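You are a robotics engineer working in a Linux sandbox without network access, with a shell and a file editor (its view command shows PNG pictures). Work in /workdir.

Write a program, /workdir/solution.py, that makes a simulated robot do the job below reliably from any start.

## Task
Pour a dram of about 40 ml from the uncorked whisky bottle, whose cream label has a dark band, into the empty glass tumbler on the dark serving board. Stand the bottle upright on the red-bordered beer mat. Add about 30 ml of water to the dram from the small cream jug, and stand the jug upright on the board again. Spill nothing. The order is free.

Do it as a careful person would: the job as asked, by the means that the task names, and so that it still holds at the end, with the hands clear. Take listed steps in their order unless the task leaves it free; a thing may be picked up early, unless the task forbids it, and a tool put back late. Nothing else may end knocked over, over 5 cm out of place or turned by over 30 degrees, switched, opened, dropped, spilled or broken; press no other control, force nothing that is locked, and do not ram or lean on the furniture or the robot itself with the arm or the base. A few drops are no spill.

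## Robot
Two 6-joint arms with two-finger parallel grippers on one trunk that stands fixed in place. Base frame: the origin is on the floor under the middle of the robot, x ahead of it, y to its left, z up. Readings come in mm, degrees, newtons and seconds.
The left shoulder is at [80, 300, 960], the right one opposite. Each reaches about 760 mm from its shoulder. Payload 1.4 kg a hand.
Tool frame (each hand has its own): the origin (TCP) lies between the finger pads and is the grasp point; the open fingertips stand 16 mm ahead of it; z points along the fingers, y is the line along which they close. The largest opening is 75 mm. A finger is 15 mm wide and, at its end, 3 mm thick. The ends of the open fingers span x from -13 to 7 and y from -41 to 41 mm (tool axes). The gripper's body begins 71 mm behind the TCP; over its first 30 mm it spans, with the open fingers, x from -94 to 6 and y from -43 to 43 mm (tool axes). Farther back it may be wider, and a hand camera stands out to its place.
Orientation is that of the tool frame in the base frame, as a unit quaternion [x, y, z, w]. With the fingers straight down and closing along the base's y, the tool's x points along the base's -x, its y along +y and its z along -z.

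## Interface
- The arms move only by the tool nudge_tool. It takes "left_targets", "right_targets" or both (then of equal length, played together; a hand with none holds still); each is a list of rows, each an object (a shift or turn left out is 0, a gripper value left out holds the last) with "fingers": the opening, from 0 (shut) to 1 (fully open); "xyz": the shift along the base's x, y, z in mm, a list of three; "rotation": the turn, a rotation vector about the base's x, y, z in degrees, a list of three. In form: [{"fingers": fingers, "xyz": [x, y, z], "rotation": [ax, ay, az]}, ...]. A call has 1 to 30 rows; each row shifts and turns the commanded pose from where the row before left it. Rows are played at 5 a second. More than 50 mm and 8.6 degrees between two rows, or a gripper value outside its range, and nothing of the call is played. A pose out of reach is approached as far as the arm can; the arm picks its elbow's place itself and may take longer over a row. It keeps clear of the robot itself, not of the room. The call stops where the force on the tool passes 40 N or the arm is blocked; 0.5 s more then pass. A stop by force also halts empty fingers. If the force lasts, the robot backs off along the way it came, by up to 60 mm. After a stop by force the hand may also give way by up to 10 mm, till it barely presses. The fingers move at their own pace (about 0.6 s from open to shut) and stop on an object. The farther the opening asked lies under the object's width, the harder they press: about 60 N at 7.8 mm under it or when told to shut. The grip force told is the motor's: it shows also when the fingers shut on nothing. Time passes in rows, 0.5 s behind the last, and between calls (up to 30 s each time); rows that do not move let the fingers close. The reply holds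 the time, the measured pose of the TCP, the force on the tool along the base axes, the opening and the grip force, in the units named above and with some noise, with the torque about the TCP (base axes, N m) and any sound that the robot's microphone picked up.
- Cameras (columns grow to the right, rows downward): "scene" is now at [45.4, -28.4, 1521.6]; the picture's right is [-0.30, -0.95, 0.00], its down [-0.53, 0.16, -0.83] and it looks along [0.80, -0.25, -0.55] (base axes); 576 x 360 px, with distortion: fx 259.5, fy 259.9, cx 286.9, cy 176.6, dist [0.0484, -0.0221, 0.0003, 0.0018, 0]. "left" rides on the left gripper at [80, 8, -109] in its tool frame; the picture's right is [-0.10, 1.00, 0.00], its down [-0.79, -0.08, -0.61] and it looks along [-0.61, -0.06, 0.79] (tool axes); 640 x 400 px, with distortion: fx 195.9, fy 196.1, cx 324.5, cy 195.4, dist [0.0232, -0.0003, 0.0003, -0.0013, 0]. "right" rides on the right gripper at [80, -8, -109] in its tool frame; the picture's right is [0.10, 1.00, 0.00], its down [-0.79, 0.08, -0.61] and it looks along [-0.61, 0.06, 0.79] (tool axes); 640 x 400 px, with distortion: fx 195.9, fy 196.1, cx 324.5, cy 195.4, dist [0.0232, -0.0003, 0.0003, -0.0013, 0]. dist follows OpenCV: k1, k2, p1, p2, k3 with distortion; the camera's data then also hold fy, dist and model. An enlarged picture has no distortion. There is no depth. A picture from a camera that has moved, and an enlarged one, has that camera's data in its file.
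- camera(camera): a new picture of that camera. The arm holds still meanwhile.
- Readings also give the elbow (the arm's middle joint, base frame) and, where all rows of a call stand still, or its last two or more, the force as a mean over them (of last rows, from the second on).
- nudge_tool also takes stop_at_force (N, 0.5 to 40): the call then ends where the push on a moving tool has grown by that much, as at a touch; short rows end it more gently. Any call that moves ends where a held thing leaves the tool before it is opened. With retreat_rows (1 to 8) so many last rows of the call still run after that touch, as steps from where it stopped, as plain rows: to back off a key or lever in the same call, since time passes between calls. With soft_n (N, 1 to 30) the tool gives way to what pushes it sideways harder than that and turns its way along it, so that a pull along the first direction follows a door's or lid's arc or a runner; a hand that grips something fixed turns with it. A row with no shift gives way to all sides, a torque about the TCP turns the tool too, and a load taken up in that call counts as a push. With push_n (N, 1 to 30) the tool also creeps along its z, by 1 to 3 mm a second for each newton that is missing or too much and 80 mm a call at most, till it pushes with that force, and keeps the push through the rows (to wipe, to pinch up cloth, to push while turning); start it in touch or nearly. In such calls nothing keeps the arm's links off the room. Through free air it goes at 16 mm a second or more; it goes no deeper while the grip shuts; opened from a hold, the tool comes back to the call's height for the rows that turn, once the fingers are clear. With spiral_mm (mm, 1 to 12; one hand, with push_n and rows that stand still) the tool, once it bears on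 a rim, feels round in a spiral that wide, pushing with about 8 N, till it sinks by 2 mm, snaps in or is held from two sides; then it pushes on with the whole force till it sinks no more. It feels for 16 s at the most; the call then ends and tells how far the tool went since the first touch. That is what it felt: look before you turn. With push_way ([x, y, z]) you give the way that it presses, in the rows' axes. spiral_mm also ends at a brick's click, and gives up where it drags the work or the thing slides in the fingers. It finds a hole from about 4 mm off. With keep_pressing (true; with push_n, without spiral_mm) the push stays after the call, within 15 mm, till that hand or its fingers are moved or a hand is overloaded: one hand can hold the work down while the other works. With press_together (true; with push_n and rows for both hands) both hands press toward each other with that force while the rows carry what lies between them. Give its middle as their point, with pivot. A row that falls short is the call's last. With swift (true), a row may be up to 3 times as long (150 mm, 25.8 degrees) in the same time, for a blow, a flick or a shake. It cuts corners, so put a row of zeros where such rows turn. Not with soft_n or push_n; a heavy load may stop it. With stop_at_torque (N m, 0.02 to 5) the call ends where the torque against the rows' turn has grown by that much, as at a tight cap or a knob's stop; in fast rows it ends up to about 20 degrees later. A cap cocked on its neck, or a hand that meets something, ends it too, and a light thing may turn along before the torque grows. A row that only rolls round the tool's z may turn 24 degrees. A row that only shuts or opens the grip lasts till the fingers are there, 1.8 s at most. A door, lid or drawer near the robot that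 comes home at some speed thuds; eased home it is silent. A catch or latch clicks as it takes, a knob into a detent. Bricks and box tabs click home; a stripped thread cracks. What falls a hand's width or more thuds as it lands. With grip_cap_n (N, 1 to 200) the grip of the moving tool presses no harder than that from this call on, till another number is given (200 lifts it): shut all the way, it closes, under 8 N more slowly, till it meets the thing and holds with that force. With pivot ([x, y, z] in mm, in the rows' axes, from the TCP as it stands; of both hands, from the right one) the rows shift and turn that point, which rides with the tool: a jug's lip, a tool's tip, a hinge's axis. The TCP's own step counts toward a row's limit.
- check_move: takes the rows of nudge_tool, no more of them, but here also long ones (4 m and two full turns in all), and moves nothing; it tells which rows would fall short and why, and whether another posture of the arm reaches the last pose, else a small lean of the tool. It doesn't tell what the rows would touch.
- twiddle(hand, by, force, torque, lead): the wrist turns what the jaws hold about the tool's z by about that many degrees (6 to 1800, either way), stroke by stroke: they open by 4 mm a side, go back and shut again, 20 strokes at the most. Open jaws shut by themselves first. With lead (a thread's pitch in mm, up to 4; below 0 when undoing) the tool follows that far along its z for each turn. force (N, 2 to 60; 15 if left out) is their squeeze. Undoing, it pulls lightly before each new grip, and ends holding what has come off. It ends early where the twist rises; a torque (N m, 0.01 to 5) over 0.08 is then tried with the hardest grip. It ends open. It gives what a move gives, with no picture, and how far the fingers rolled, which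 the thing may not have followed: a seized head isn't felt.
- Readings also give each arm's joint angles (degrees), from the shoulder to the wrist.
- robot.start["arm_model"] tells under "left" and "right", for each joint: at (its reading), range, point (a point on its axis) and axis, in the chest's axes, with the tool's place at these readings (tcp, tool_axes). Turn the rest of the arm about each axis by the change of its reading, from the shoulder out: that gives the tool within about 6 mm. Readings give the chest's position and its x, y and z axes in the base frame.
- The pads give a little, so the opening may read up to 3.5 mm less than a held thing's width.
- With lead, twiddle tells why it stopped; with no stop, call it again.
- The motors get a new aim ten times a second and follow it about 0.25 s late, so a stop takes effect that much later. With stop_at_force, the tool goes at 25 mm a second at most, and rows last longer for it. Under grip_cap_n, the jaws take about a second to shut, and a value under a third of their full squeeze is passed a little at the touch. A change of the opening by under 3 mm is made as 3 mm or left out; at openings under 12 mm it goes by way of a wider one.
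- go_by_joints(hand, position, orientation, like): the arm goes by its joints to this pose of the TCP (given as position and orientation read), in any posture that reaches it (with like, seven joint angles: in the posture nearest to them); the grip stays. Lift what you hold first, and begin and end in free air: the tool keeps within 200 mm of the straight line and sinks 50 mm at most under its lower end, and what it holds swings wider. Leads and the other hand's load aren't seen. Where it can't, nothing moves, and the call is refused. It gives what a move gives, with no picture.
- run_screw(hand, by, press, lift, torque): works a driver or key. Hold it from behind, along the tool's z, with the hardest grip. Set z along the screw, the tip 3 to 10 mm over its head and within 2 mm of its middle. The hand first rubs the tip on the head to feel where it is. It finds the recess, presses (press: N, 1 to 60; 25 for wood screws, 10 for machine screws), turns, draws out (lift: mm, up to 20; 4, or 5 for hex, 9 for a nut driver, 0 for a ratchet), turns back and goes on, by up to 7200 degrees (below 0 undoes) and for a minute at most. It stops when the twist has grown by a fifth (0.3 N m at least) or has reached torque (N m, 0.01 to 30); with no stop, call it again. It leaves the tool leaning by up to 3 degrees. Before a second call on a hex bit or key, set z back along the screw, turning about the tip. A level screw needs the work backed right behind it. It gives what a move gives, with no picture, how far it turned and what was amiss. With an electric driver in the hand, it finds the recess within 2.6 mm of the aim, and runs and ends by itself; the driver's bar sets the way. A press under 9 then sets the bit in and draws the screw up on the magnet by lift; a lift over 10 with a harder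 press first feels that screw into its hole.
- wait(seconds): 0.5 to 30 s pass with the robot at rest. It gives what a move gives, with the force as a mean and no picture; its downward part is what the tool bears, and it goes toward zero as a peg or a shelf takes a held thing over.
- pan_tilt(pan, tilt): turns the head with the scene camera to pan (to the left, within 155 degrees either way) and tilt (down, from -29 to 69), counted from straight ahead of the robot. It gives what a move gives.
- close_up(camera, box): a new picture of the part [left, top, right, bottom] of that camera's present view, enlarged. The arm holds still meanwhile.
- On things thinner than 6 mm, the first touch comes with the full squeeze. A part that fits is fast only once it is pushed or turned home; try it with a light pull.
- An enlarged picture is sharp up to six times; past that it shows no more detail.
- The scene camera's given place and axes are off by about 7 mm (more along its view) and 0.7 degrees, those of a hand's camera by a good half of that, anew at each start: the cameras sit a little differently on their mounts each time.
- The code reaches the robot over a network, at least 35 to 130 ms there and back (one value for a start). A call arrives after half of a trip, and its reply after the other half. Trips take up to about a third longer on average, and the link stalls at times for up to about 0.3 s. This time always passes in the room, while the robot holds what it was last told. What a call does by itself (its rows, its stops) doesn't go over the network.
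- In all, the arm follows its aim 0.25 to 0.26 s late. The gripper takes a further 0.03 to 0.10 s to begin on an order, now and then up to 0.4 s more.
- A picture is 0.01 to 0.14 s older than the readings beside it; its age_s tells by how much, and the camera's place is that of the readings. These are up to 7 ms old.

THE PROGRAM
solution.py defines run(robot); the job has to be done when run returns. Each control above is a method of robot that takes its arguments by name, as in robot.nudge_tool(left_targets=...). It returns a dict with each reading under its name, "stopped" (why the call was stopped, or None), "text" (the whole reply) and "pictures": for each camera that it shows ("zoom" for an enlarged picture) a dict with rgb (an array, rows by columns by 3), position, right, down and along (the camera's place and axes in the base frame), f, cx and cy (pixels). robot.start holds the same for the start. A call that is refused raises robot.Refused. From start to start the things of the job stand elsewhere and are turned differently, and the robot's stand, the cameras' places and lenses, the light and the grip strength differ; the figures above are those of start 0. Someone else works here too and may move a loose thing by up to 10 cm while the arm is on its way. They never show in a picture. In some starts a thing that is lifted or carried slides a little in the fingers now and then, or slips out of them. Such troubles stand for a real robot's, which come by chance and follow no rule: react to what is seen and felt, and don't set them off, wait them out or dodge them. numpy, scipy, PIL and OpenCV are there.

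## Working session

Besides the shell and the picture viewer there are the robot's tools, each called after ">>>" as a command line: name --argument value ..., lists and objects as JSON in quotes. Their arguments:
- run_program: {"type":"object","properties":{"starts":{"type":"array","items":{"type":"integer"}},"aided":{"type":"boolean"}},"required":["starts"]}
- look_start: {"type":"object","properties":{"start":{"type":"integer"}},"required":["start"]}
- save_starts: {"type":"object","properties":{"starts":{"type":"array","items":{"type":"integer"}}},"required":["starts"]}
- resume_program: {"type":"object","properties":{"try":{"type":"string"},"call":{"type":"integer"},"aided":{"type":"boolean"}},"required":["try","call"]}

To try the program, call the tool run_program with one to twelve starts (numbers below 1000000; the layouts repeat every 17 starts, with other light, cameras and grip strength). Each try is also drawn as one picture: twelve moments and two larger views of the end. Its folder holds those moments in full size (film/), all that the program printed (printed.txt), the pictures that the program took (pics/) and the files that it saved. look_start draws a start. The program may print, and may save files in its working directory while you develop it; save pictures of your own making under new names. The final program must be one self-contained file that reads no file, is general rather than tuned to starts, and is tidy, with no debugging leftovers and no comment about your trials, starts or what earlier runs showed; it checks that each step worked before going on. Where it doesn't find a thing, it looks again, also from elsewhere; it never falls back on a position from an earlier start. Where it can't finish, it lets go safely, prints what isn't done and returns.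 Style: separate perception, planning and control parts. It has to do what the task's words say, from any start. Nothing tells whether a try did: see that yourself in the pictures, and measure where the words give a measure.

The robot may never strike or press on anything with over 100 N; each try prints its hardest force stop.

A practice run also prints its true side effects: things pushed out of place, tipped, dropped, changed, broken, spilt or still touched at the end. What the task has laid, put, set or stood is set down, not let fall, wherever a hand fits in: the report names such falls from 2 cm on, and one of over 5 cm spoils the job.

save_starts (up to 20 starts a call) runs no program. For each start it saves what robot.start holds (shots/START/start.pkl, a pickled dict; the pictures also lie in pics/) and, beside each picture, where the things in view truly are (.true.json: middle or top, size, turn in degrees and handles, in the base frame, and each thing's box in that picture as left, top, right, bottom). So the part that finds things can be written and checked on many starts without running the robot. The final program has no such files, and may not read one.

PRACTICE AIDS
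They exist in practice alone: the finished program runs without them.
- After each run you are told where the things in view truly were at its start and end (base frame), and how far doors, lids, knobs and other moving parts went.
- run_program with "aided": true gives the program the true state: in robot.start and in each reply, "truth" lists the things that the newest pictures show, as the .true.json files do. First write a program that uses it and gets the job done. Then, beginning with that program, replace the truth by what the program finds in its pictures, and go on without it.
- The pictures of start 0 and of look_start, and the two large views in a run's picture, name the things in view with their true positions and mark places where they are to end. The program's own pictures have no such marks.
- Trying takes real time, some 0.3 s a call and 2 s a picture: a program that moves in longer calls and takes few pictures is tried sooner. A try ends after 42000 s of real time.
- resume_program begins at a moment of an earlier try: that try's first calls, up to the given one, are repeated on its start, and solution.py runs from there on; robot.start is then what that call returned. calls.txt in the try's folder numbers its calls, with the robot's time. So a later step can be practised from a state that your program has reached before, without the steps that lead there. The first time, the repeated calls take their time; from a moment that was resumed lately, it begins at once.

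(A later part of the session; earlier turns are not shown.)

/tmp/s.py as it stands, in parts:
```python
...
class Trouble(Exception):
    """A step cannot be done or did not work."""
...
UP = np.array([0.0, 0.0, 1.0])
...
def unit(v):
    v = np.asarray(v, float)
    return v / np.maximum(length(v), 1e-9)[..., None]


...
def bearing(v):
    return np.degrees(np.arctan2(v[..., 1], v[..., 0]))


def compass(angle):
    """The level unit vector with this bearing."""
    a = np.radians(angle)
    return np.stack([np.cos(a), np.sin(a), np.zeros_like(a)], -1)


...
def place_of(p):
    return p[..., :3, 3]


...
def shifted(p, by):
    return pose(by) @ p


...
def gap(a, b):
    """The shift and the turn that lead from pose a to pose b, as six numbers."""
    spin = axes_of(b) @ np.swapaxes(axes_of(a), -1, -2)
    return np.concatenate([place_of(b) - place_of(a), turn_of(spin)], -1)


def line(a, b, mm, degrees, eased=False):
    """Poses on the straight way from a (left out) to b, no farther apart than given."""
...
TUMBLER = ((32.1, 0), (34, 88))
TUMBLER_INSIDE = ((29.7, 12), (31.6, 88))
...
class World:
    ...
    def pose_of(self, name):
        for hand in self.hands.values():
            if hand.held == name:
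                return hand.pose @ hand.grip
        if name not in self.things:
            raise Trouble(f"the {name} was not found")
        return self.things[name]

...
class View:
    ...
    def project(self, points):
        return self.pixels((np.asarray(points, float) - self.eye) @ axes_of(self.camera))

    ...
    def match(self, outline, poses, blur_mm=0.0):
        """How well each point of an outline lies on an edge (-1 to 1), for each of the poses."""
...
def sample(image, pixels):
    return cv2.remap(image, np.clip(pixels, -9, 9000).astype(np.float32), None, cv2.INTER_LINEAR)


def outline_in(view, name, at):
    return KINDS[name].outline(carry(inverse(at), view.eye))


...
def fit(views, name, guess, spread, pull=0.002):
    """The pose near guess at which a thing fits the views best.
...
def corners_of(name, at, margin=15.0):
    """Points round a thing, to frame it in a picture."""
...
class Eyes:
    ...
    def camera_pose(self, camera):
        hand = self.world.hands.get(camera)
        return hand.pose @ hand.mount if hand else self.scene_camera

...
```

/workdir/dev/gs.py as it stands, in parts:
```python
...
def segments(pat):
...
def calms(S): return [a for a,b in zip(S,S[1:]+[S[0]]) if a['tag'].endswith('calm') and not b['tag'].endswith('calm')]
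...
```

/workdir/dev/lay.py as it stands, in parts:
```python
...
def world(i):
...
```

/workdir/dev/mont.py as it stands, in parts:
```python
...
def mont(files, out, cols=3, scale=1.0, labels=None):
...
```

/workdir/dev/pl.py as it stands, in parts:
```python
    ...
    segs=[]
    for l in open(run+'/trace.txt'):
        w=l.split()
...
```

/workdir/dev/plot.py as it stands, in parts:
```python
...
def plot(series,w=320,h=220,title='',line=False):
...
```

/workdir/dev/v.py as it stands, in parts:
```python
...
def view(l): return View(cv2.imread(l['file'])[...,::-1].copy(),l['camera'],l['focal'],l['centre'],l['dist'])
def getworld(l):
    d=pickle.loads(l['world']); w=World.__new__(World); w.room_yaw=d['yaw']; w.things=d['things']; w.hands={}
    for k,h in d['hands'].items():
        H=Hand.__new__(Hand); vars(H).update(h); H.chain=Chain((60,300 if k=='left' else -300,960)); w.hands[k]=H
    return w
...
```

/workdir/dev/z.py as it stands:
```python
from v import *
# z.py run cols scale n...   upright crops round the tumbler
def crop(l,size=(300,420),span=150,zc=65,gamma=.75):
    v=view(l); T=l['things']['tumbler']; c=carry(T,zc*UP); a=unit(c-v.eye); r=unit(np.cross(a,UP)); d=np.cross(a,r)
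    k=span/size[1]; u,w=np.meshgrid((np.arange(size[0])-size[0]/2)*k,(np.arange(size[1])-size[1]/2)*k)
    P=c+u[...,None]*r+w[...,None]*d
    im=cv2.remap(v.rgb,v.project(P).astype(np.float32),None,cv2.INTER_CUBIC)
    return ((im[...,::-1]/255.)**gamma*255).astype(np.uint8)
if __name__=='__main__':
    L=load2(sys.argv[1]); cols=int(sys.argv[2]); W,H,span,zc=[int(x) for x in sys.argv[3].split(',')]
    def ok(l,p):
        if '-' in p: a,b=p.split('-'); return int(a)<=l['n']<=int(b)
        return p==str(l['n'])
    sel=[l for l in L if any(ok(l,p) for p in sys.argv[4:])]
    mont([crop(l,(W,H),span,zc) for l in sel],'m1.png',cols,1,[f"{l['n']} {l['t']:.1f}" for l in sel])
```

View /workdir/dev/m1.png

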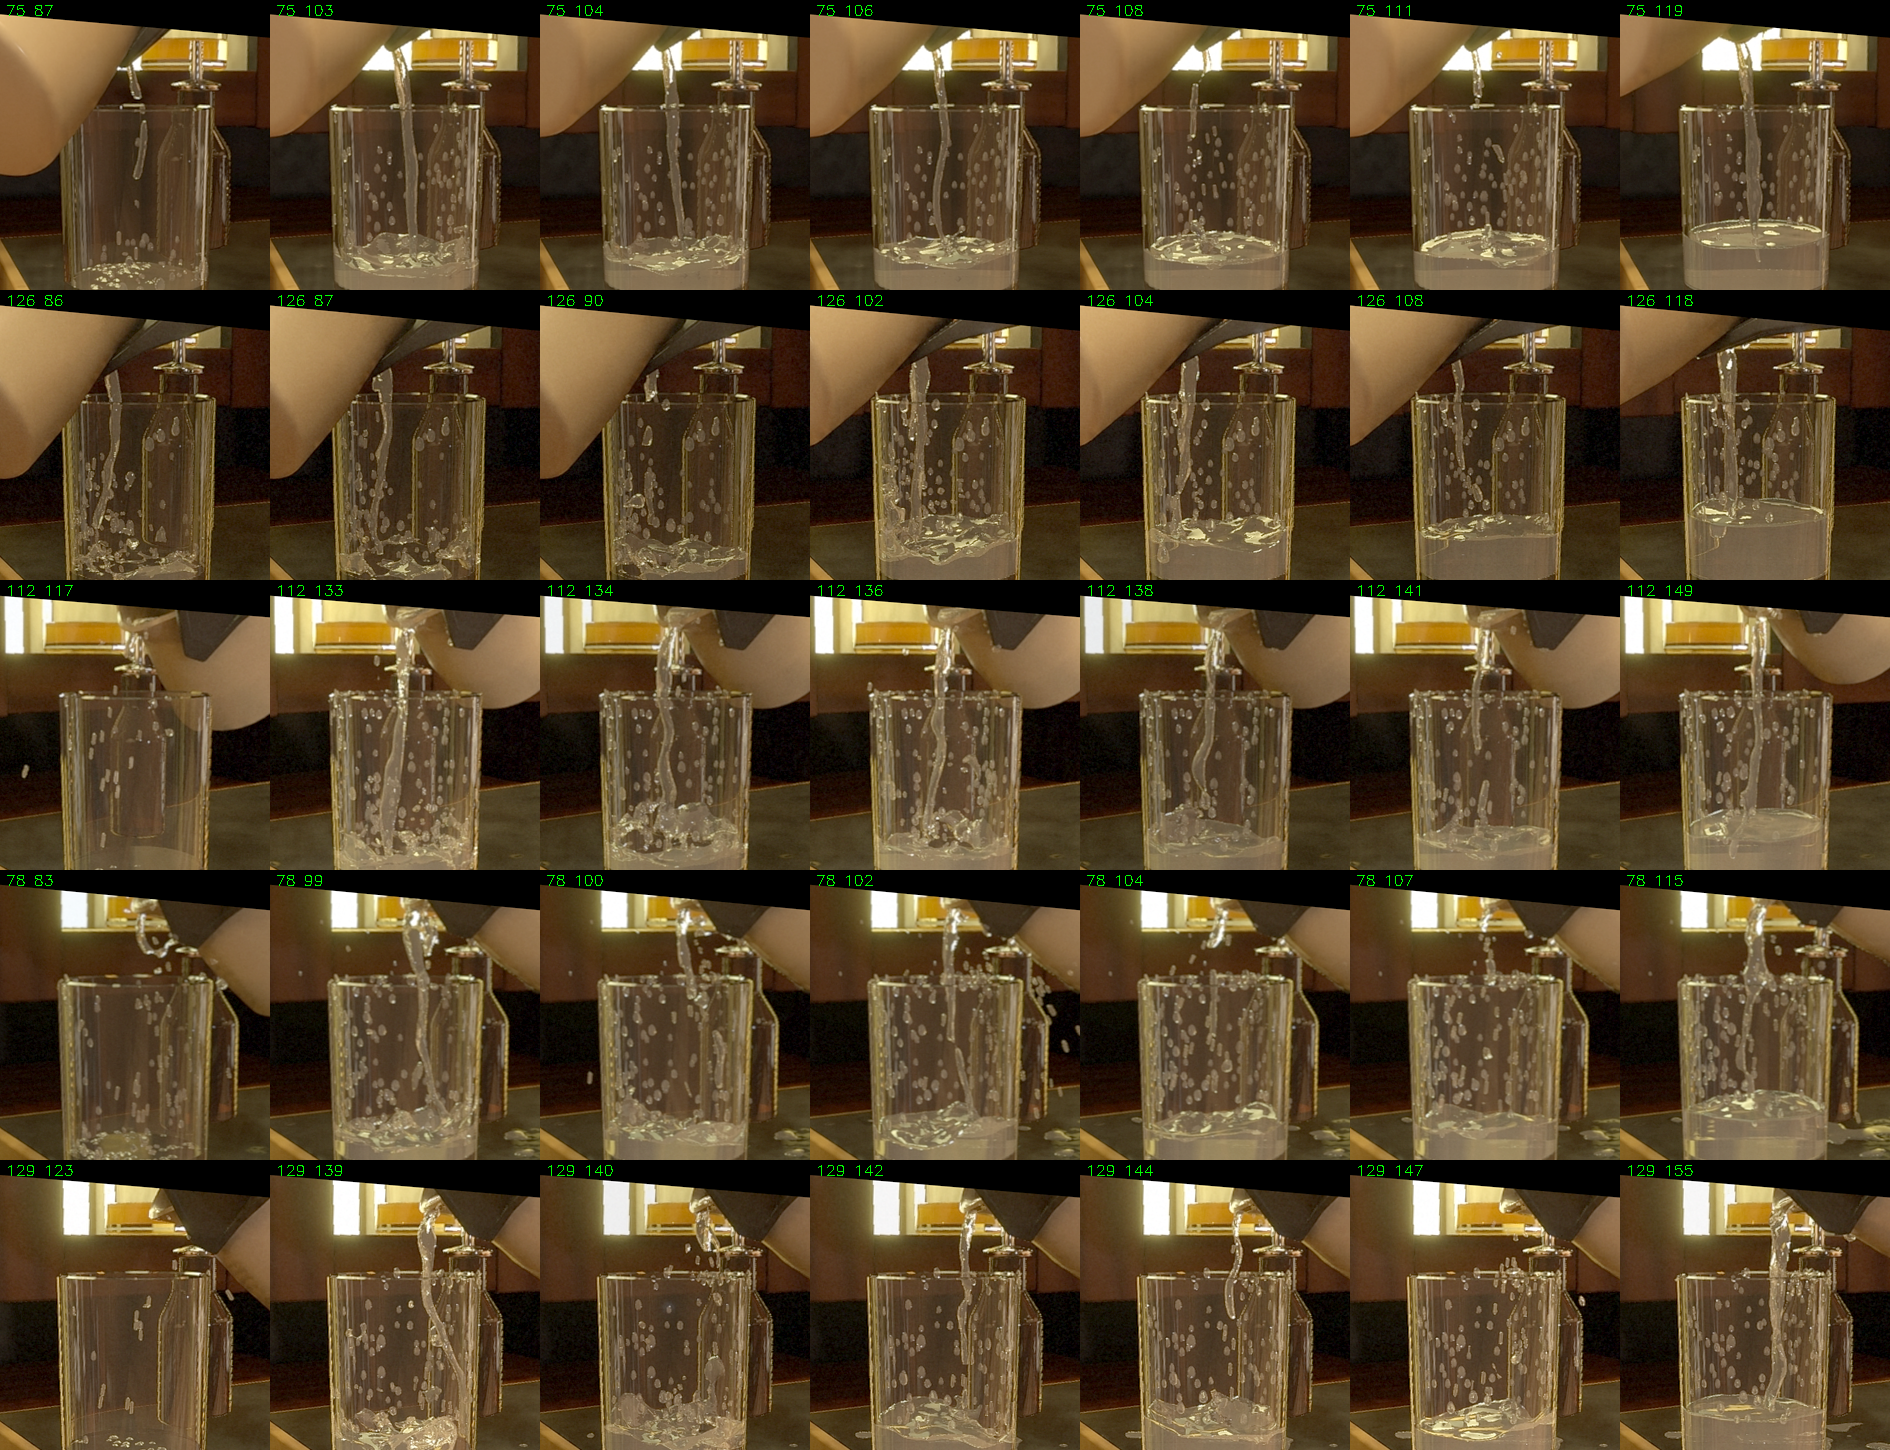

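```bash
cd /workdir/dev; cat > wk.py <<'E'
import glob,re,numpy as np,matplotlib; matplotlib.use('Agg'); import matplotlib.pyplot as plt
fig,A=plt.subplots(3,4,figsize=(19,10))
for a,r in zip(A.flat,sorted(glob.glob('../runs/020*'))):
    T=[];V=[];C=[]
    for l in open(r+'/trace.txt'):
        w=l.split()
        if w[2]=='tilt' and float(w[3])>66 and not (T and float(w[1])>T[-1][0]+60): T.append((float(w[1]),float(w[3]),float(w[5])))
        if T and float(w[1])<T[-1][0]+15:
            if w[2]=='fill': V.append((float(w[1]),float(w[4])))
            if w[2]=='calm': C.append((float(w[1]),float(w[3])))
    T,V,C=map(np.array,(T,V,C)); a.plot(*V.T,'.'); a.plot(*C.T,'rs'); a.set_ylim(0,55); b=a.twinx(); b.step(T[:,0]-.6,T[:,2],'k',where='post'); b.step(T[:,0]-.6,T[:,1],'g:',where='post'); m=T[:,1].max(); b.set_ylim(m-8,m+1); a.set_xlim(C[0,0]-32,C[-1,0]+1); a.set_title(r[-7:]); a.grid()
plt.tight_layout(); plt.savefig('m2.png',dpi=90)
E
python3 wk.py; python3 - <<'E'
import numpy as np
B=np.array(((32.5, 3), (32.5, 163), (29, 175), (16.5, 207), (14.8, 217), (15, 224), (14.3, 274)))
J=np.array(((34, 0.5), (36, 3), (36.5, 8), (36.5, 16), (35.6, 27), (34, 42), (32, 58), (30.7, 68),(31.2, 76), (32.2, 86)))
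def held(P,wall,base,t):
    z=np.arange(base,P[-1,1],.25); r=np.interp(z,P[:,1],P[:,0])-wall; t=np.radians(t)
    lev=(z*np.cos(t)-r*np.sin(t)).max(); x=np.clip((z*np.cos(t)-lev)/np.sin(t)/r,-1,1)
    return (r*r*(np.arccos(x)-x*np.sqrt(1-x*x))).sum()*.25/1000
print([(t,round(held(B,3.3,8,t)),round(held(B,3.3,8,t-.5)-held(B,3.3,8,t+.5),1)) for t in range(64,100,2)])
print([(t,round(held(J,3.4,5,t)),round(held(J,3.4,5,t-.5)-held(J,3.4,5,t+.5),1)) for t in range(30,85,5)])
E
```

```text
[(64, 502, np.float64(0.4)), (66, 501, np.float64(0.5)), (68, 500, np.float64(0.6)), (70, 499, np.float64(1.3)), (72, 494, np.float64(3.3)), (74, 486, np.float64(5.3)), (76, 473, np.float64(7.8)), (78, 453, np.float64(11.6)), (80, 425, np.float64(17.8)), (82, 380, np.float64(27.2)), (84, 320, np.float64(31.7)), (86, 255, np.float64(33.2)), (88, 188, np.float64(32.8)), (90, 125, np.float64(30.5)), (92, 82, np.float64(17.8)), (94, 49, np.float64(14.1)), (96, 60, np.float64(-20.0)), (98, 103, np.float64(-21.9))]
[(30, 193, np.float64(1.7)), (35, 183, np.float64(2.0)), (40, 172, np.float64(2.4)), (45, 159, np.float64(3.0)), (50, 142, np.float64(3.8)), (55, 121, np.float64(4.5)), (60, 98, np.float64(4.4)), (65, 77, np.float64(4.1)), (70, 57, np.float64(3.7)), (75, 40, np.float64(3.3)), (80, 24, np.float64(2.8))]Traceback (most recent call last):
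  File "/workdir/dev/wk.py", line 1, in <module>
    import glob,re,numpy as np,matplotlib; matplotlib.use('Agg'); import matplotlib.pyplot as plt
    ^^^^^^^^^^^^^^^^^^^^^^^^^^^^^^^^^^^^^
ModuleNotFoundError: No module named 'matplotlib'
```

View /workdir/dev/m2.png

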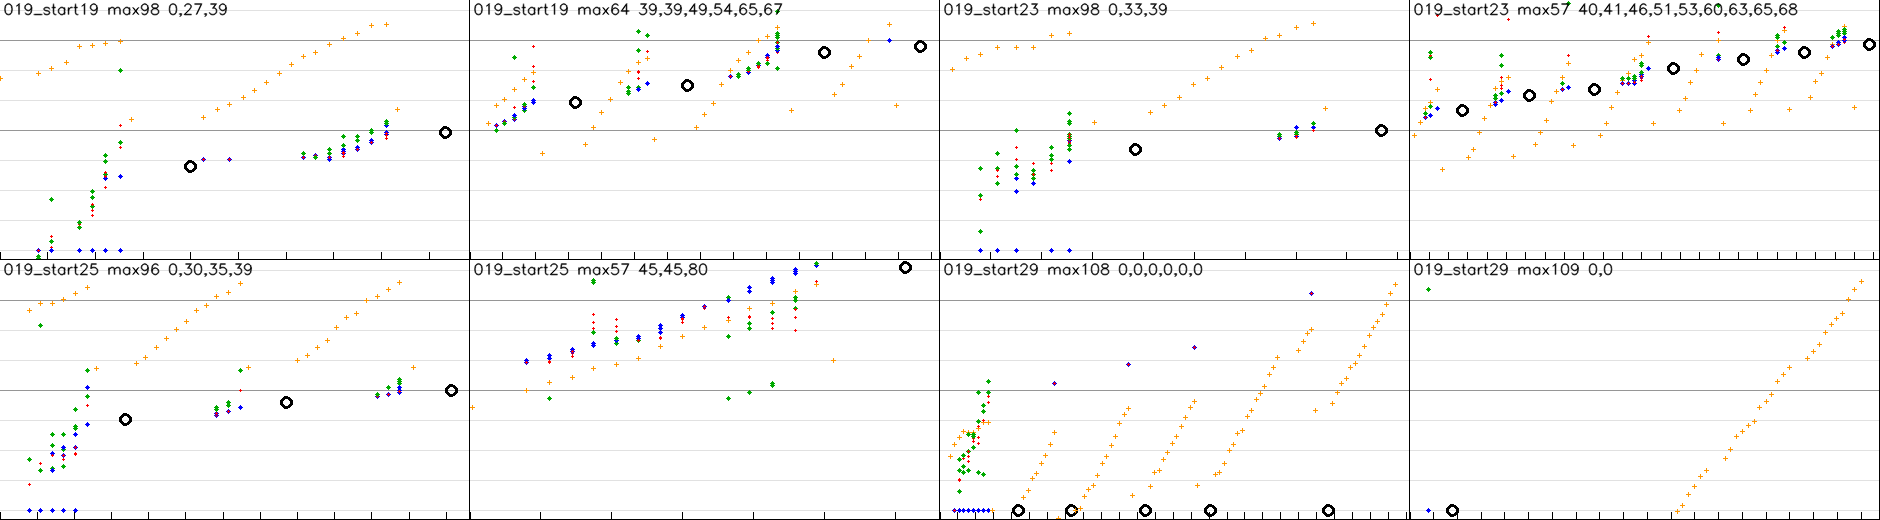

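```bash
cd /workdir/dev; cat > wk.py <<'E'
import glob,re,numpy as np
for r in sorted(glob.glob('../runs/020*')):
    o=[];cur=None;on=False
    for l in open(r+'/trace.txt'):
        w=l.split()
        if w[2]=='take' and on: break
        if w[2]=='tilt': on=True; cur=[float(w[1]),float(w[5]),[]]; o.append(cur)
        if w[2]=='fill' and cur and float(w[4])>0: cur[2].append(float(w[4]))
        if w[2]=='calm' and on: o.append([0,0,float(w[3])])
    t0=None;s=''
    for t,a,v in o:
        if t==0: s+=f' |calm {v:.0f}|'
        elif v: t0=t0 or t; s+=f' {t-t0:.0f}s:{a:.1f}={np.median(v):.0f}'
    print(r[-2:],s)
E
python3 wk.py
```

```text
51  0s:94.5=33 2s:94.9=9 4s:95.2=21 5s:95.8=21 7s:96.3=26 9s:96.7=32 11s:97.1=39 |calm 38|
52  0s:74.8=23 52s:94.0=22 53s:93.9=15 55s:94.7=18 57s:95.4=10 59s:95.5=17 60s:96.0=23 62s:96.7=27 64s:96.6=37 |calm 42|
54  0s:93.9=10 2s:94.4=10 3s:95.1=23 4s:95.1=27 6s:95.3=28 8s:95.4=33 |calm 42|
56  0s:95.2=21 2s:95.7=8 3s:96.1=14 5s:96.0=22 7s:96.6=26 9s:97.3=29 10s:98.0=38 |calm 35| 28s:97.3=38 30s:97.1=39 32s:97.5=39 33s:98.3=40 35s:98.3=42 |calm 41|
58  0s:94.1=26 2s:95.0=31 4s:95.4=14 5s:95.9=20 7s:96.2=16 9s:96.7=27 11s:96.7=28 12s:97.2=30 14s:98.0=35 16s:98.3=38 |calm 40|
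60  0s:95.2=23 1s:95.7=12 3s:96.4=16 4s:96.5=19 6s:96.7=26 7s:97.4=32 |calm 34| 23s:95.9=35 24s:96.8=35 26s:97.3=37 27s:97.3=38 29s:98.2=40 |calm 40|
61  0s:96.7=12 1s:96.8=18 3s:97.4=21 4s:97.9=24 6s:98.2=31 7s:98.5=32 9s:98.8=35 11s:99.7=37 |calm 39|
62  0s:95.1=14 2s:95.5=14 3s:95.6=20 5s:96.1=23 6s:96.1=26 8s:96.8=26 9s:97.0=32 11s:97.7=37 |calm 38|
63  0s:94.8=9 2s:95.6=17 4s:96.0=21 6s:95.9=25 7s:96.7=28 9s:97.0=34 |calm 35| 28s:96.0=37 30s:96.8=38 32s:97.3=40 |calm 40|
64  0s:94.5=15 2s:94.9=7 3s:95.4=12 4s:95.9=20 6s:96.2=25 7s:96.2=30 9s:96.2=34 10s:96.7=35 |calm 44|
65  0s:94.6=9 1s:94.8=14 3s:95.1=17 4s:95.7=19 6s:96.4=23 7s:96.4=24 9s:96.8=31 10s:97.5=36 |calm 42|
67  0s:94.1=19 1s:94.4=17 3s:94.8=15 5s:95.3=10 6s:95.3=15 8s:96.0=19 10s:96.7=28 11s:97.2=35 |calm 33| 27s:95.6=35 29s:95.6=35 30s:96.2=36 32s:96.6=36 34s:97.2=38 35s:97.5=40 |calm 40|
```

```bash
cd /workdir/dev; cat gs.py gr.py; cat tools.py | head -40; sed -n '/^def fit/,/^def stitch/p' ../src/c_view.py
```

```text
from z import *
def segments(pat):
    for run in sorted(glob.glob('/workdir/runs/'+pat)):
        if not os.path.exists(run+'/log2.pkl'): continue
        L=load2(os.path.basename(run)); segs=[]
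        for l in L:
            if l['tag'].endswith('__init__') and not(segs and segs[-1][-1]['tag'].endswith('__init__')): segs.append([l])
            elif segs and l['tag'].endswith(('filling','calm','__init__')): segs[-1].append(l)
        for S in segs:
            held=[h['held'] for h in pickle.loads(S[0]['world'])['hands'].values() if h['held']][0]
            yield run[14:].replace('start',''),held,S
def calms(S): return [a for a,b in zip(S,S[1:]+[S[0]]) if a['tag'].endswith('calm') and not b['tag'].endswith('calm')]
if __name__=='__main__':
    ims=[];labs=[]
    for run,held,S in list(segments(sys.argv[1]))[int(sys.argv[2]):int(sys.argv[3])]:
        C=calms(S)
        for l in (C[:2]+C[-1:] if len(C)>2 else C):
            e=place_of(l['camera'])-carry(l['things']['tumbler'],25*UP)
            ims.append(crop(l,(270,330),105,40)); labs.append(f"{run} {held[0]} {l['n']} {length(e):.0f} {np.degrees(np.arcsin(e[2]/length(e))):.0f} {bearing(e):.0f}")
    mont(ims,'m1.png',7,1,labs)
from gs import *
# replay gauge on logged frames
for pat in sys.argv[1:]:
  cnt={}
  for run,held,S in segments(pat):
    k=run+held[0]; cnt[k]=cnt.get(k,0)+1
    if cnt[k]>1: continue
    w=getworld(S[0]); w.volume=0; w.poor_views=[]; w.time=S[0]['t']; cur=[S[0]]
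    E=types.SimpleNamespace(world=w,look=lambda *a:view(cur[0]))
    G=Gauge(E,S[0]['cam']); o=[]; sh=[]; last=None
    for l in S[1:]:
        cur[0]=l; w.time=l['t']+.15 if l['t']!=last else w.time+.15; last=l['t']
        if l['tag'].endswith('calm'):
            sh.append(G._shades())
            if any(l is c for c in calms(S)):
                G._stir(sh[-2]); G.grain,G.history=G._stir(sh[-1]),[]; G._ring(sh[-1])[0] and not G.floor_seen and G._find_floor(sh[-1]); G.calm_volume=w.volume=G._ring(sh[-1])[0]; o.append('[%.1f]'%w.volume)
        else:
            v,g=G.filling(); o.append('.' if g is None else '%.0f/%.0f '%(v,g) if held=='bottle' else '%.0f '%v)
    print(k,'floor',G.floor,'grain %.3f'%G.grain,''.join(o)[:420])
import sys,glob,pickle,os,time,types
import numpy as np, cv2
np.set_printoptions(precision=2,suppress=True,linewidth=200)
src=''.join(open(f).read() for f in sorted(glob.glob('/workdir/src/*.py')))
if open('/workdir/dev/sol.py').read()!=src: open('/workdir/dev/sol.py','w').write(src)
import sol
from sol import *
from mont import mont
def load(run):
    run=glob.glob('/workdir/runs/'+run)[0]
    L=pickle.load(open(run+'/log.pkl','rb'))
    files=sorted((f for f in glob.glob(run+'/pics/*.png') if '/000_' not in f),key=lambda f:int(os.path.basename(f).split('_')[0])); k=0
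    for l in L:
        l['views']={}
        for c,p in l['pics'].items():
            if l['n']==0: f=f'{run}/pics/000_{c}.png'
            else:
                if k>=len(files): continue
                f=files[k]; k+=1
            l['file']=f
            l['views'][c]=l['view']=View.of(dict(p,rgb=cv2.imread(f)[...,::-1].copy()))
    return L
NAMES={'serving board':'board','beer mat':'mat','whisky bottle':'bottle','medium tumbler':'tumbler','water jug':'jug','glass jar':'jar','dasher bottle':'dasher'}
def truth(T):
    out={}
    for k,t in T.items():
        if k not in NAMES: continue
        n=NAMES[k]; p=np.r_[t['centre'][:2],(903 if n in('board','mat','bottle') else 931)]; y=t['yaw']
        if n=='board': y+=90
        if n=='jug': y+=180; p+=16*compass(y)
        out[n]=standing(p,y)
    return out
def draw(v,things,k=1,gamma=.6,im=None):
    if im is None: im=cv2.resize(((v.rgb[...,::-1]/255.)**gamma*255).astype(np.uint8),None,fx=k,fy=k,interpolation=cv2.INTER_CUBIC)
    for n,P in things.items():
        o=outline_in(v,n,P); s=v.match(o,P)[0]
        for (u,w),q in zip((v.project(carry(P,o[:,:3]))+.5)*k-.5,s):
            if abs(u)<5000 and abs(w)<5000: cv2.circle(im,(int(u*16),int(w*16)),12 if k>1 else 6,(0,255,0) if q>.3 else (255,0,255),-1,cv2.LINE_AA,4)
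    return im
def fit(views, name, guess, spread, pull=0.002):
    """The pose near guess at which a thing fits the views best.

    spread gives the expected error: three shifts, and three turns about the thing's middle.
    """
    spread = np.asarray(spread, float)
    about = carry(guess, KINDS[name].height / 2 * UP)
    found = np.zeros(6)
    for part in (1.0, 0.2):
        shown = [(v, *shown_outline(v, name, nudged(guess, found, about))) for v in views]
        shown = [entry for entry in shown if entry[2] > 0.08]
        if not shown:
            return Fit(guess, 0.0, 0.0)

        def agreement(steps, blur):
            poses = nudged(guess, found + steps, about)
            return np.hstack([v.match(o, poses, blur) for v, o, _ in shown]).mean(1)

        def score(steps, width):
            far = (((found + steps) / np.maximum(spread, 1e-6)) ** 2).sum(1)
            return agreement(steps, 0.4 * width * part * spread[:3].max()) - pull * far

        found = found + climb(score, spread * part, rounds=10)
    return Fit(nudged(guess, found, about), agreement(np.zeros(6), 0.3)[0],
               sum(entry[2] for entry in shown))


def search(view, name, places, yaws=(0.0,), grid=5.0):
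    """The best fit of a standing thing among grid places."""
    cells = np.unique(np.floor(places[:, :2] / 60), axis=0, return_inverse=True)[1].ravel()
    leads = []
    for cell in range(cells.max() + 1):
        here = places[cells == cell]
        best = []
        for yaw in yaws:
            outline = outline_in(view, name, standing(here.mean(0), yaw))[::2]
            poses = standing(here, yaw)
            scores = view.match(outline, poses, 0.35 * grid).mean(1)
            best.append((scores.max(), poses[scores.argmax()]))
        leads.append(max(best, key=lambda lead: lead[0]))
    leads.sort(key=lambda lead: -lead[0])
    spread = (0.6 * grid, 0.6 * grid, 0, 0, 0, 0.5 * (yaws[1] - yaws[0]) if len(yaws) > 1 else 0)
    fits = [fit([view], name, lead, spread) for _, lead in leads[:4]]
    return max(fits, key=lambda f: f.score * np.sqrt(f.share))


def stitch(tiles):
```

```bash
cd /workdir/dev; cat > uw.py <<'E'
from gs import *
ims=[];labs=[]
for run,held,S in segments('020*'):
    C=calms(S)
    if not C: continue
    l=C[-1] if held=='bottle' else C[0]
    v0=view(S[0]); T0=S[0]['things']['tumbler']
    v0.screens=partial(getworld(S[0]).obstacles,'furniture',S[0]['cam'])
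    f=fit([v0],'tumbler',T0,(4,4,2,0,0,0)); print(run,held,gap(T0,f.pose)[:3],round(f.score,2),round(fit([v0],'tumbler',T0,(.1,.1,0,0,0,0)).score,2))
    i=[k for k,x in enumerate(S) if x is l][0]
    z=np.r_[np.arange(96,80,-.125),np.arange(34,-6,-.125)]; r=np.where((z>9)&(z<60),30,np.interp(z,(0,88),(32.1,33)))
    near=bearing(v0.eye-place_of(T0)); P=place_of(T0)+z[:,None,None]*UP+np.multiply.outer(r,compass(near+np.arange(-60,60,.77)))
    im=np.mean([cv2.remap(view(x).rgb,v0.project(P).astype(np.float32),None,cv2.INTER_CUBIC) for x in S[i-2:i+1]],0)
    im=(np.clip(im[...,::-1]/200.,0,1)**.7*255).astype(np.uint8).copy()
    for h in(0,12,88): y=int(np.abs(z-h).argmin()); im[y,:12]=im[y,-12:]=im[y,74:82]=(0,255,0)
    ims.append(im); labs.append(run[4:]+held[0])
mont(ims,'m1.png',12,1,labs)
E
python3 uw.py
```

```text
020_51 bottle [-0.38 -0.13 -0.05] 0.77 0.77
020_51 jug [-5.94  1.76  3.07] 0.61 0.38
020_52 bottle [-7.16 -0.57  0.14] 0.69 0.62
020_52 jug [-1.07  0.83  1.31] 0.57 0.51
020_54 bottle [-0.54 -0.03  0.45] 0.79 0.73
020_54 jug [ 0.09 -0.1  -0.08] 0.58 0.58
020_56 bottle [-0.75 -0.33  0.34] 0.69 0.65
020_56 jug [-0.2   0.28 -0.07] 0.56 0.56
020_58 bottle [-0.56 -0.3   0.31] 0.7 0.67
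020_58 jug [-0.21  0.02  0.02] 0.59 0.59
020_60 bottle [ 0.55  0.42 -0.32] 0.66 0.64
020_60 jug [-0.48  0.33  0.15] 0.54 0.53
020_61 bottle [ 0.43  0.11 -0.24] 0.75 0.72
020_61 jug [ 0.17 -0.2  -0.12] 0.57 0.57
020_62 bottle [-0.2  -0.15  0.07] 0.7 0.7
020_62 jug [-2.4  -1.14  1.  ] 0.67 0.54
020_63 bottle [-4.12 -1.22  1.56] 0.66 0.57
020_63 jug [-2.85  3.46  1.91] 0.6 0.51
020_64 bottle [ 0.66  0.1  -0.15] 0.63 0.62
020_64 jug [ 2.43 -1.82 -1.4 ] 0.5 0.49
020_65 bottle [-1.03 -0.39  0.45] 0.73 0.69
020_65 jug [ 0.65 -0.35 -0.3 ] 0.55 0.53
020_67 bottle [-0.08 -0.09 -0.03] 0.71 0.71
020_67 jug [-1.53 -1.74  0.68] 0.59 0.54
```

View /workdir/dev/m1.png

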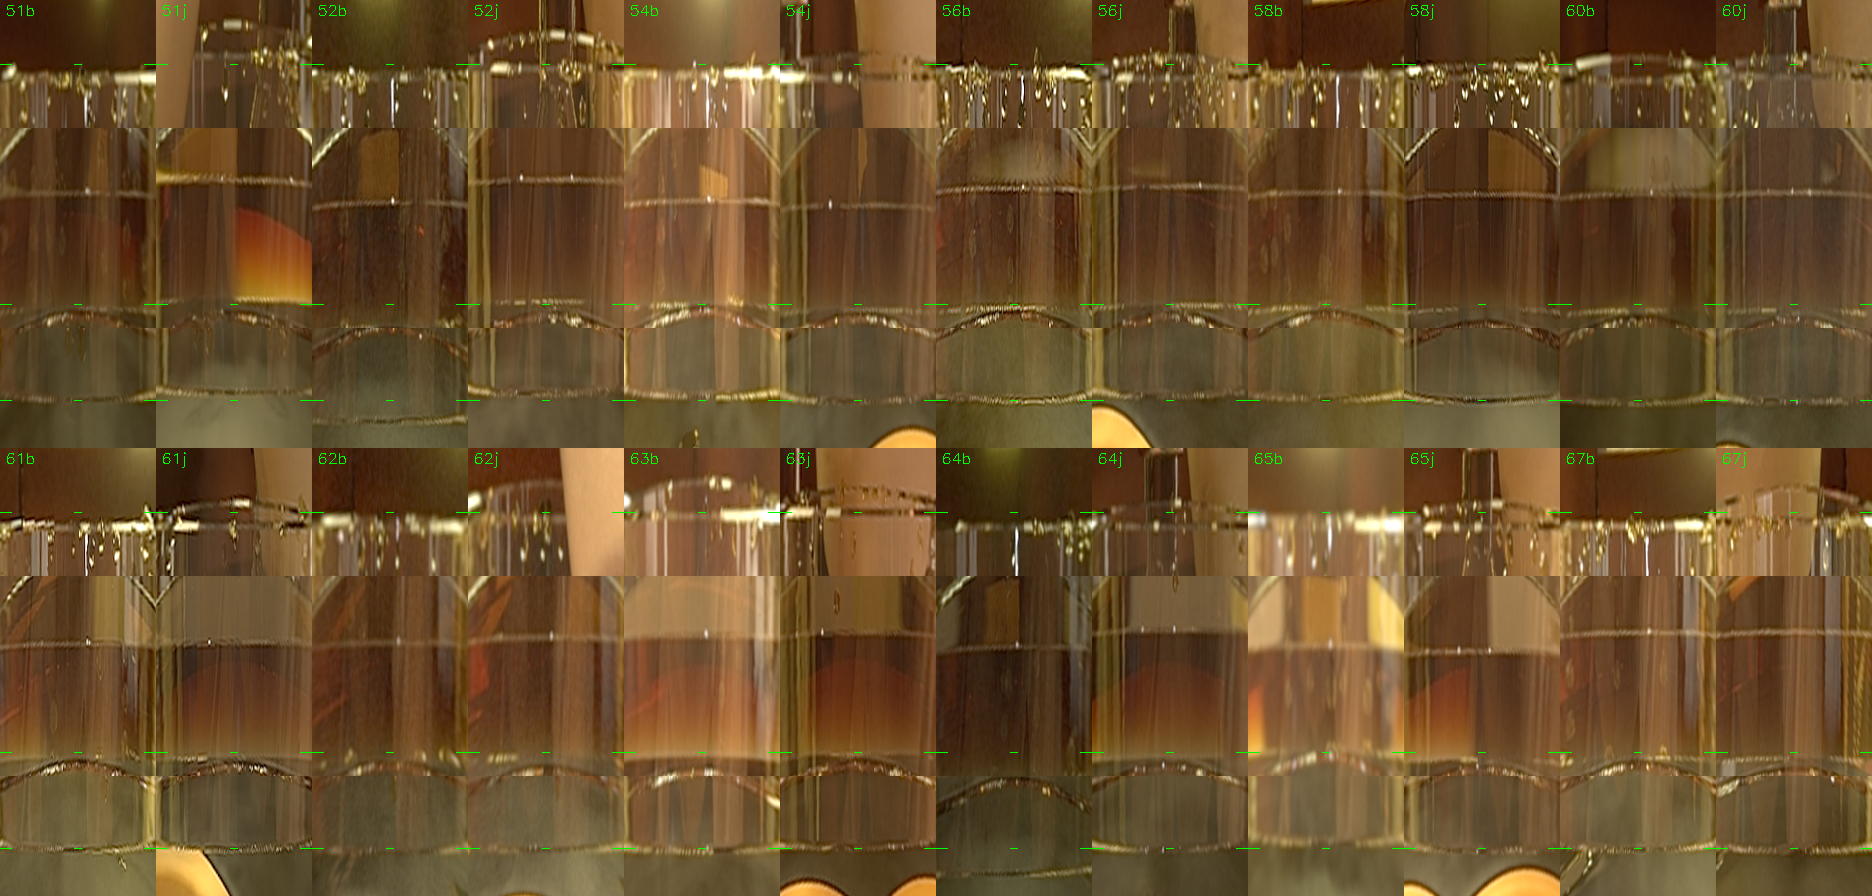

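```bash
cd /workdir; mkdir -p dev/old; cp -r src dev/old/src020; cat > src/d2_gauge.py <<'E'
# ======================================================================================
# Perception: how much is in the tumbler
# ======================================================================================

class Gauge:
    """Reads the level through the tumbler's wall, with a hand's camera that holds still.

    The surface meets the wall in a ring: a light edge on the near side, a glint on the far one.
    Its height counts from the tumbler's foot, which shows as a thin light line.
    """

    STEP = 0.25
    HEIGHTS = np.arange(-7, 54, STEP)
    RADII = np.where(HEIGHTS < 7, TUMBLER[0][0],
                     np.interp(HEIGHTS, *np.transpose(TUMBLER_INSIDE)[::-1]))
    HALF_RING = 0.6     # from the ring's lower edge to the level
    FAINT = 0.7         # the least score of a ring, out of 1.5
    LEAST_ML = 7.0      # that shows as a ring

    def __init__(self, eyes, side):
        self.eyes, self.side, self.world = eyes, side, eyes.world
        tumbler = self.world.pose_of("tumbler")
        self.frame = corners_of("tumbler", shifted(tumbler, 8 * UP), 22)
        view = eyes.look(side, self.frame)
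        self.tumbler = fit([view], "tumbler", tumbler, (4, 4, 2, 0, 0, 0)).pose
        self.outline = outline_in(view, "tumbler", self.tumbler)
        self.clearness = view.match(self.outline, self.tumbler, 1.0).mean()
        near = bearing(view.eye - place_of(self.tumbler))
        axis = place_of(self.tumbler) + self.HEIGHTS[:, None, None] * UP
        self.walls = [view.project(axis + np.multiply.outer(self.RADII, compass(around)))
                      for around in (near + np.arange(-55, 56), near + np.arange(125, 236))]
        radius, floor = TUMBLER_INSIDE[0]
        depths = self.HEIGHTS + self.HALF_RING - floor - self._foot(view)
        self.volumes = depths * np.pi * self.RADII * radius / 1000

    def _edges(self, view):
        """How clearly the near and the far wall get lighter upwards, at each height."""
        shade = np.log(view.rgb[..., 1].astype(np.float32) + 14)
        walls = [cv2.GaussianBlur(sample(shade, wall), (0, 0), 3.5, sigmaY=1.4)
                 for wall in self.walls]
        return np.tanh(np.gradient(walls, self.STEP, axis=1) / 0.1).mean(2)

    def _foot(self, view):
        edges = self._edges(view)[0]
        lines = np.roll(edges, 2) - np.roll(edges, -2)
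        return self.HEIGHTS[(lines - (self.HEIGHTS / 5) ** 4).argmax()]

    def _ring(self):
        """The volume under the best ring in a new picture; no ring gives 0 ml."""
        view = self.eyes.look(self.side, self.frame)
        if view.match(self.outline, self.tumbler, 1.0).mean() < 0.45 * self.clearness:
            raise Trouble("the tumbler is not seen where it stood")
        near, far = self._edges(view)
        scores = near + np.clip(near, 0, maximum_filter1d(np.abs(far), 11) / 2)
        scores[self.volumes < max(self.LEAST_ML, self.world.volume - self.LEAST_ML)] = 0
        return self.volumes[scores.argmax()] if scores.max() > self.FAINT else 0.0

    def read(self):
        """Wait till the level stands, and give the volume."""
        volumes = []
        for _ in range(12):
            self.eyes.robot.wait(seconds=0.6)
            volumes = volumes[-2:] + [self._ring()]
            lost = min(volumes) == 0 and self.world.volume > 2 * self.LEAST_ML
            if len(volumes) == 3 and np.ptp(volumes) < 1 and not lost:
                self.world.volume = np.mean(volumes)
                return self.world.volume
        self.world.poor_views.append(place_of(self.eyes.camera_pose(self.side)))
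        raise Trouble("the level in the tumbler cannot be read")


E
cd dev; cat > gr.py <<'E'
from gs import *
# replay gauge on logged calm frames
for pat in sys.argv[1:]:
  for run,held,S in segments(pat):
    w=getworld(S[0]); w.volume=0; w.poor_views=[]; cur=[S[0]]
    def look(*a):
        v=view(cur[0]); v.screens=partial(w.obstacles,'furniture',S[0]['cam']); return v
    E=types.SimpleNamespace(world=w,look=look)
    G=Gauge(E,S[0]['cam']); o=[]
    e=G._edges(look())[0]; ln=np.roll(e,2)-np.roll(e,-2); f=G._foot(look()); H=G.HEIGHTS
    s=f"foot {f:5.2f} {ln[H==f][0]:.2f}/{ln[(abs(H-f)>1)&(abs(H)<5)].max():.2f}"
    for l in calms(S)[:9]:
        cur[0]=l; near,far=G._edges(look()); sc=near+np.clip(near,0,maximum_filter1d(np.abs(far),11)/2); v=G._ring()
        o.append('%.1f(%.2f/%.2f f%.2f)'%(v,sc[G.volumes>7].max(),sc[(G.volumes>7)&(abs(G.volumes-v)>4)].max(),G._foot(look())))
    print(run,held[0],s,*o)
E
python3 gr.py '020*' '019_start[12][935]' '022*'
```

```text
020_51 b foot  0.75 0.73/0.07 0.0(0.30/0.30 f0.75) 37.4(1.47/0.36 f0.75)
020_51 j foot  1.25 0.49/0.28 36.0(1.50/0.37 f1.00) 63.9(1.50/0.81 f1.00)
020_52 b foot  0.75 0.42/0.47 0.0(0.29/0.29 f0.75) 38.8(1.43/0.54 f0.75)
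020_52 j foot  0.00 0.91/0.34 40.2(1.32/0.36 f0.00) 67.4(1.34/0.73 f0.00)
020_54 b foot  0.75 1.42/0.11 0.0(0.16/0.16 f0.75) 33.2(1.48/0.33 f0.50)
020_54 j foot  0.25 0.65/0.46 33.9(1.39/0.52 f0.25) 60.2(1.33/0.83 f0.25) 63.1(1.33/0.84 f0.25)
020_56 b foot  0.00 0.81/0.24 0.0(0.38/0.38 f0.00) 34.6(1.38/1.07 f0.00) 40.2(1.42/0.98 f0.00)
020_56 j foot  1.00 1.33/0.16 38.8(1.19/0.36 f1.00) 66.7(1.42/0.86 f0.75)
020_58 b foot  0.50 0.91/0.24 0.0(0.20/0.20 f0.25) 37.4(1.35/0.44 f0.50)
020_58 j foot  1.25 0.80/0.33 34.6(1.43/0.61 f1.25) 64.6(1.40/0.56 f1.00)
020_60 b foot  0.00 1.69/0.20 0.0(0.08/0.08 f-0.25) 33.1(1.37/0.86 f-0.25) 38.8(1.37/1.00 f0.00)
020_60 j foot  0.00 1.47/0.28 38.8(1.35/0.50 f0.00) 67.4(1.30/0.72 f0.25)
020_61 b foot  1.00 0.36/0.07 0.0(0.29/0.29 f1.00) 36.0(1.45/0.21 f0.75)
020_61 j foot -0.25 0.42/0.25 40.2(1.45/0.15 f-0.25) 65.9(1.48/0.58 f0.00) 71.0(1.35/0.67 f0.00)
020_62 b foot  0.00 0.73/0.17 0.0(0.43/0.43 f0.00) 38.1(1.43/0.46 f0.25)
020_62 j foot  0.50 0.15/0.43 38.1(1.44/0.33 f1.00) 65.3(1.47/0.95 f-2.25)
020_63 b foot -0.25 1.68/0.06 0.0(0.13/0.13 f-0.25) 35.3(1.40/0.64 f-0.25) 40.2(1.41/0.50 f-0.25)
020_63 j foot  0.00 1.10/0.41 40.2(1.44/0.47 f0.00) 56.6(1.29/0.86 f0.00) 68.8(1.38/0.59 f0.00)
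020_64 b foot -2.50 0.48/0.21 0.0(0.27/0.27 f-2.50) 44.4(1.48/0.38 f-1.00)
020_64 j foot  0.25 1.09/0.16 43.1(1.48/0.34 f0.00) 72.4(1.43/0.47 f0.25)
020_65 b foot  1.00 1.57/0.04 0.0(0.14/0.14 f1.00) 34.6(1.47/0.38 f1.00)
020_65 j foot -0.25 0.62/0.27 36.7(1.33/0.20 f-0.25) 58.8(1.35/0.70 f0.00) 65.2(1.42/0.65 f0.00)
020_67 b foot  0.25 1.04/0.11 0.0(0.31/0.31 f0.25) 34.6(1.43/0.29 f0.25) 41.7(1.44/0.34 f0.25)
020_67 j foot  0.00 1.71/0.23 42.4(1.21/0.37 f0.00) 69.5(1.12/0.58 f0.00)
019_19 b foot  0.50 0.22/0.14 0.0(0.38/0.38 f0.50) 24.7(1.28/0.34 f0.50) 35.3(1.41/0.36 f1.25)
019_19 j foot  0.50 0.49/0.36 35.3(1.38/0.30 f0.50) 45.2(1.43/0.59 f0.50) 50.9(1.45/0.54 f0.25) 62.4(1.45/0.46 f0.25) 64.5(1.47/0.67 f0.25)
019_23 b foot  0.25 1.63/0.12 0.0(0.24/0.24 f0.25) 29.6(1.42/0.42 f0.50) 35.3(1.44/0.44 f0.50)
019_23 j foot  1.00 0.74/0.73 33.9(1.49/0.36 f1.00) 38.8(1.50/0.58 f1.25) 43.8(1.50/0.65 f1.00) 45.9(1.49/0.66 f1.00) 53.1(1.49/0.67 f1.00) 55.9(1.48/0.73 f1.00) 58.1(1.50/0.65 f1.00) 61.0(1.50/0.54 f-1.75)
019_25 b foot  0.25 1.09/0.14 0.0(0.22/0.22 f0.25) 28.9(1.33/0.25 f0.25) 34.6(1.37/0.19 f0.25) 38.8(1.37/0.35 f0.25)
019_25 j foot  0.00 1.14/0.36 39.5(1.40/0.54 f0.25) 74.6(1.37/0.83 f0.25)
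019_29 b foot  1.25 0.90/0.11 0.0(0.32/0.32 f1.25) 39.6(0.98/0.43 f1.25) 40.3(1.00/0.50 f1.00) 45.2(1.00/0.69 f1.25) 50.2(0.88/0.44 f1.25) 66.0(0.95/0.50 f1.25)
019_29 b foot  0.75 1.03/0.17 70.3(1.02/0.64 f0.75)
019_29 b foot  0.75 1.17/0.25 70.3(1.06/0.40 f0.75)
019_29 b foot  0.75 0.44/0.22 70.3(0.85/0.66 f0.75)
019_29 b foot  0.75 1.04/0.15 71.0(1.10/0.53 f0.75) 71.0(1.07/0.35 f0.75)
019_29 b foot  1.00 1.05/0.37 70.3(1.03/0.47 f1.00)
019_29 b foot  0.75 0.77/0.46 70.3(1.00/0.53 f0.50)
019_29 b foot  0.75 0.73/0.17 70.3(1.07/0.43 f0.75)
019_29 b foot  0.75 0.95/0.16 71.0(1.09/0.60 f0.75) 72.5(1.20/0.38 f1.25) 72.5(1.16/0.40 f1.25) 72.5(1.11/0.52 f1.25) 72.5(1.12/0.42 f1.25) 71.8(1.15/0.63 f1.25) 71.8(1.13/0.45 f1.25) 72.5(1.17/0.43 f1.25) 72.5(1.20/0.41 f1.25)
019_29 b foot  1.00 1.09/0.28 70.3(1.13/0.57 f0.75)
019_29 b foot  0.50 1.09/0.23 71.0(1.12/0.51 f0.50) 71.0(1.09/0.38 f0.50) 71.0(1.09/0.60 f0.50) 71.0(1.11/0.44 f0.25)
022_112 j foot  0.25 0.63/0.25 0.0(0.19/0.19 f0.25)
022_126 j foot  1.00 0.34/0.24 0.0(0.26/0.26 f1.25)
022_129 j foot  1.00 0.50/0.44 0.0(0.19/0.19 f1.00)
022_24 j foot  0.00 0.27/0.22 0.0(0.28/0.28 f1.00)
022_27 j foot  1.25 0.61/0.45 0.0(0.15/0.15 f1.25)
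022_41 j foot  1.25 0.60/0.26 0.0(0.17/0.17 f1.00)
022_44 j foot  1.00 0.41/0.32 0.0(0.18/0.18 f1.00)
022_75 j foot -3.50 0.72/0.16 0.0(0.13/0.13 f-3.25)
022_78 j foot -1.75 0.39/0.26 0.0(0.29/0.29 f-1.00)
022_95 j foot  0.50 0.68/0.27 0.0(0.23/0.23 f0.25)
```

```bash
cd /workdir/dev; cat > gr2.py <<'E'
from gs import *
fit0=sol.fit
def fitm(views,name,g,spread):
    d=unit((views[0].eye-place_of(g))*(1,1,0))
    F=max((fit0(views,name,shifted(g,k*d),(2,2,1.5,0,0,0)) for k in(-10,-5,0,5,10)),key=lambda f:f.score); last[:]=[gap(g,F.pose)[:3]@d,gap(g,F.pose)[2],F.score]; return F
sol.fit=fitm; last=[]
for pat in sys.argv[1:]:
  for run,held,S in segments(pat):
    w=getworld(S[0]); w.volume=0; w.poor_views=[]; cur=[S[0]]
    def look(*a):
        v=view(cur[0]); v.screens=partial(w.obstacles,'furniture',S[0]['cam']); return v
    E=types.SimpleNamespace(world=w,look=look)
    G=Gauge(E,S[0]['cam']); o=[]
    e=G._edges(look())[0]; ln=np.roll(e,2)-np.roll(e,-2); f=G._foot(look()); H=G.HEIGHTS
    s=f"{np.array(last)} foot {f:5.2f} {ln[H==f][0]:.2f}/{ln[(abs(H-f)>1)&(abs(H)<5)].max():.2f}"
    cur[0]=calms(S)[-1 if held=='bottle' else 0]; v=G._ring()
    print(run,held[0],'%.1f  %.1f'%(v,v+2.82*f),s)
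E
python3 gr2.py '020*' '019_start19' '019_start2[35]' '022_start7*'
```

```text
020_51 b 37.4  39.5 [ 4.58 -0.04  0.77] foot  0.75 0.84/0.07
020_51 j 36.0  39.5 [6.78 3.14 0.61] foot  1.25 0.51/0.31
020_52 b 38.8  40.9 [7.72 0.13 0.69] foot  0.75 0.42/0.47
020_52 j 40.2  40.2 [4.52 1.31 0.57] foot  0.00 0.90/0.34
020_54 b 33.2  35.3 [7.13 0.45 0.79] foot  0.75 1.41/0.11
020_54 j 33.9  34.6 [ 3.58 -0.11  0.58] foot  0.25 0.64/0.46
020_56 b 40.2  40.2 [2.66 0.34 0.69] foot  0.00 0.81/0.25
020_56 j 39.6  42.4 [ 5.26 -0.07  0.56] foot  1.00 1.33/0.16
020_58 b 37.4  38.8 [3.88 0.31 0.7 ] foot  0.50 0.91/0.24
020_58 j 34.6  38.1 [5.24 0.02 0.59] foot  1.25 0.79/0.33
020_60 b 39.5  39.5 [ 7.73 -0.3   0.66] foot  0.00 1.70/0.21
020_60 j 38.1  41.0 [5.17 0.17 0.54] foot  1.00 1.46/0.28
020_61 b 36.0  38.8 [ 3.3  -0.25  0.75] foot  1.00 0.35/0.07
020_61 j 40.2  39.5 [ 5.91 -0.13  0.57] foot -0.25 0.42/0.25
020_62 b 38.1  38.8 [2.19 0.09 0.7 ] foot  0.25 0.76/0.17
020_62 j 33.9  39.6 [3.06 0.98 0.67] foot  2.00 0.17/0.42
020_63 b 40.2  39.5 [4.55 1.57 0.66] foot -0.25 1.67/0.06
020_63 j 40.2  40.2 [4.21 1.93 0.6 ] foot  0.00 1.08/0.40
020_64 b 41.0  43.1 [ 7.63 -0.19  0.66] foot  0.75 0.36/0.26
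020_64 j 43.1  43.8 [-0.09 -1.4   0.5 ] foot  0.25 1.09/0.16
020_65 b 34.6  37.4 [8.38 0.46 0.73] foot  1.00 1.56/0.04
020_65 j 36.7  36.0 [ 4.16 -0.3   0.55] foot -0.25 0.60/0.28
020_67 b 41.7  42.4 [ 3.02 -0.05  0.71] foot  0.25 1.03/0.11
020_67 j 42.4  42.4 [4.39 0.69 0.59] foot  0.00 1.70/0.22
019_19 b 35.3  36.7 [1.09 0.78 0.66] foot  0.50 0.22/0.14
019_19 j 36.0  36.7 [1.61 0.03 0.46] foot  0.25 0.49/0.35
019_23 b 34.6  37.4 [4.13 0.96 0.76] foot  1.00 1.67/0.12
019_23 j 39.5  38.8 [7.04 1.49 0.48] foot -0.25 0.67/0.66
019_25 b 38.8  39.5 [ 3.83 -0.29  0.72] foot  0.25 1.10/0.14
019_25 j 39.5  39.5 [5.   2.38 0.5 ] foot  0.00 1.13/0.36
022_75 j 0.0  2.8 [6.58 2.52 0.54] foot  1.00 0.70/0.49
022_78 j 0.0  -4.9 [5.35 1.78 0.62] foot -1.75 0.39/0.27
```

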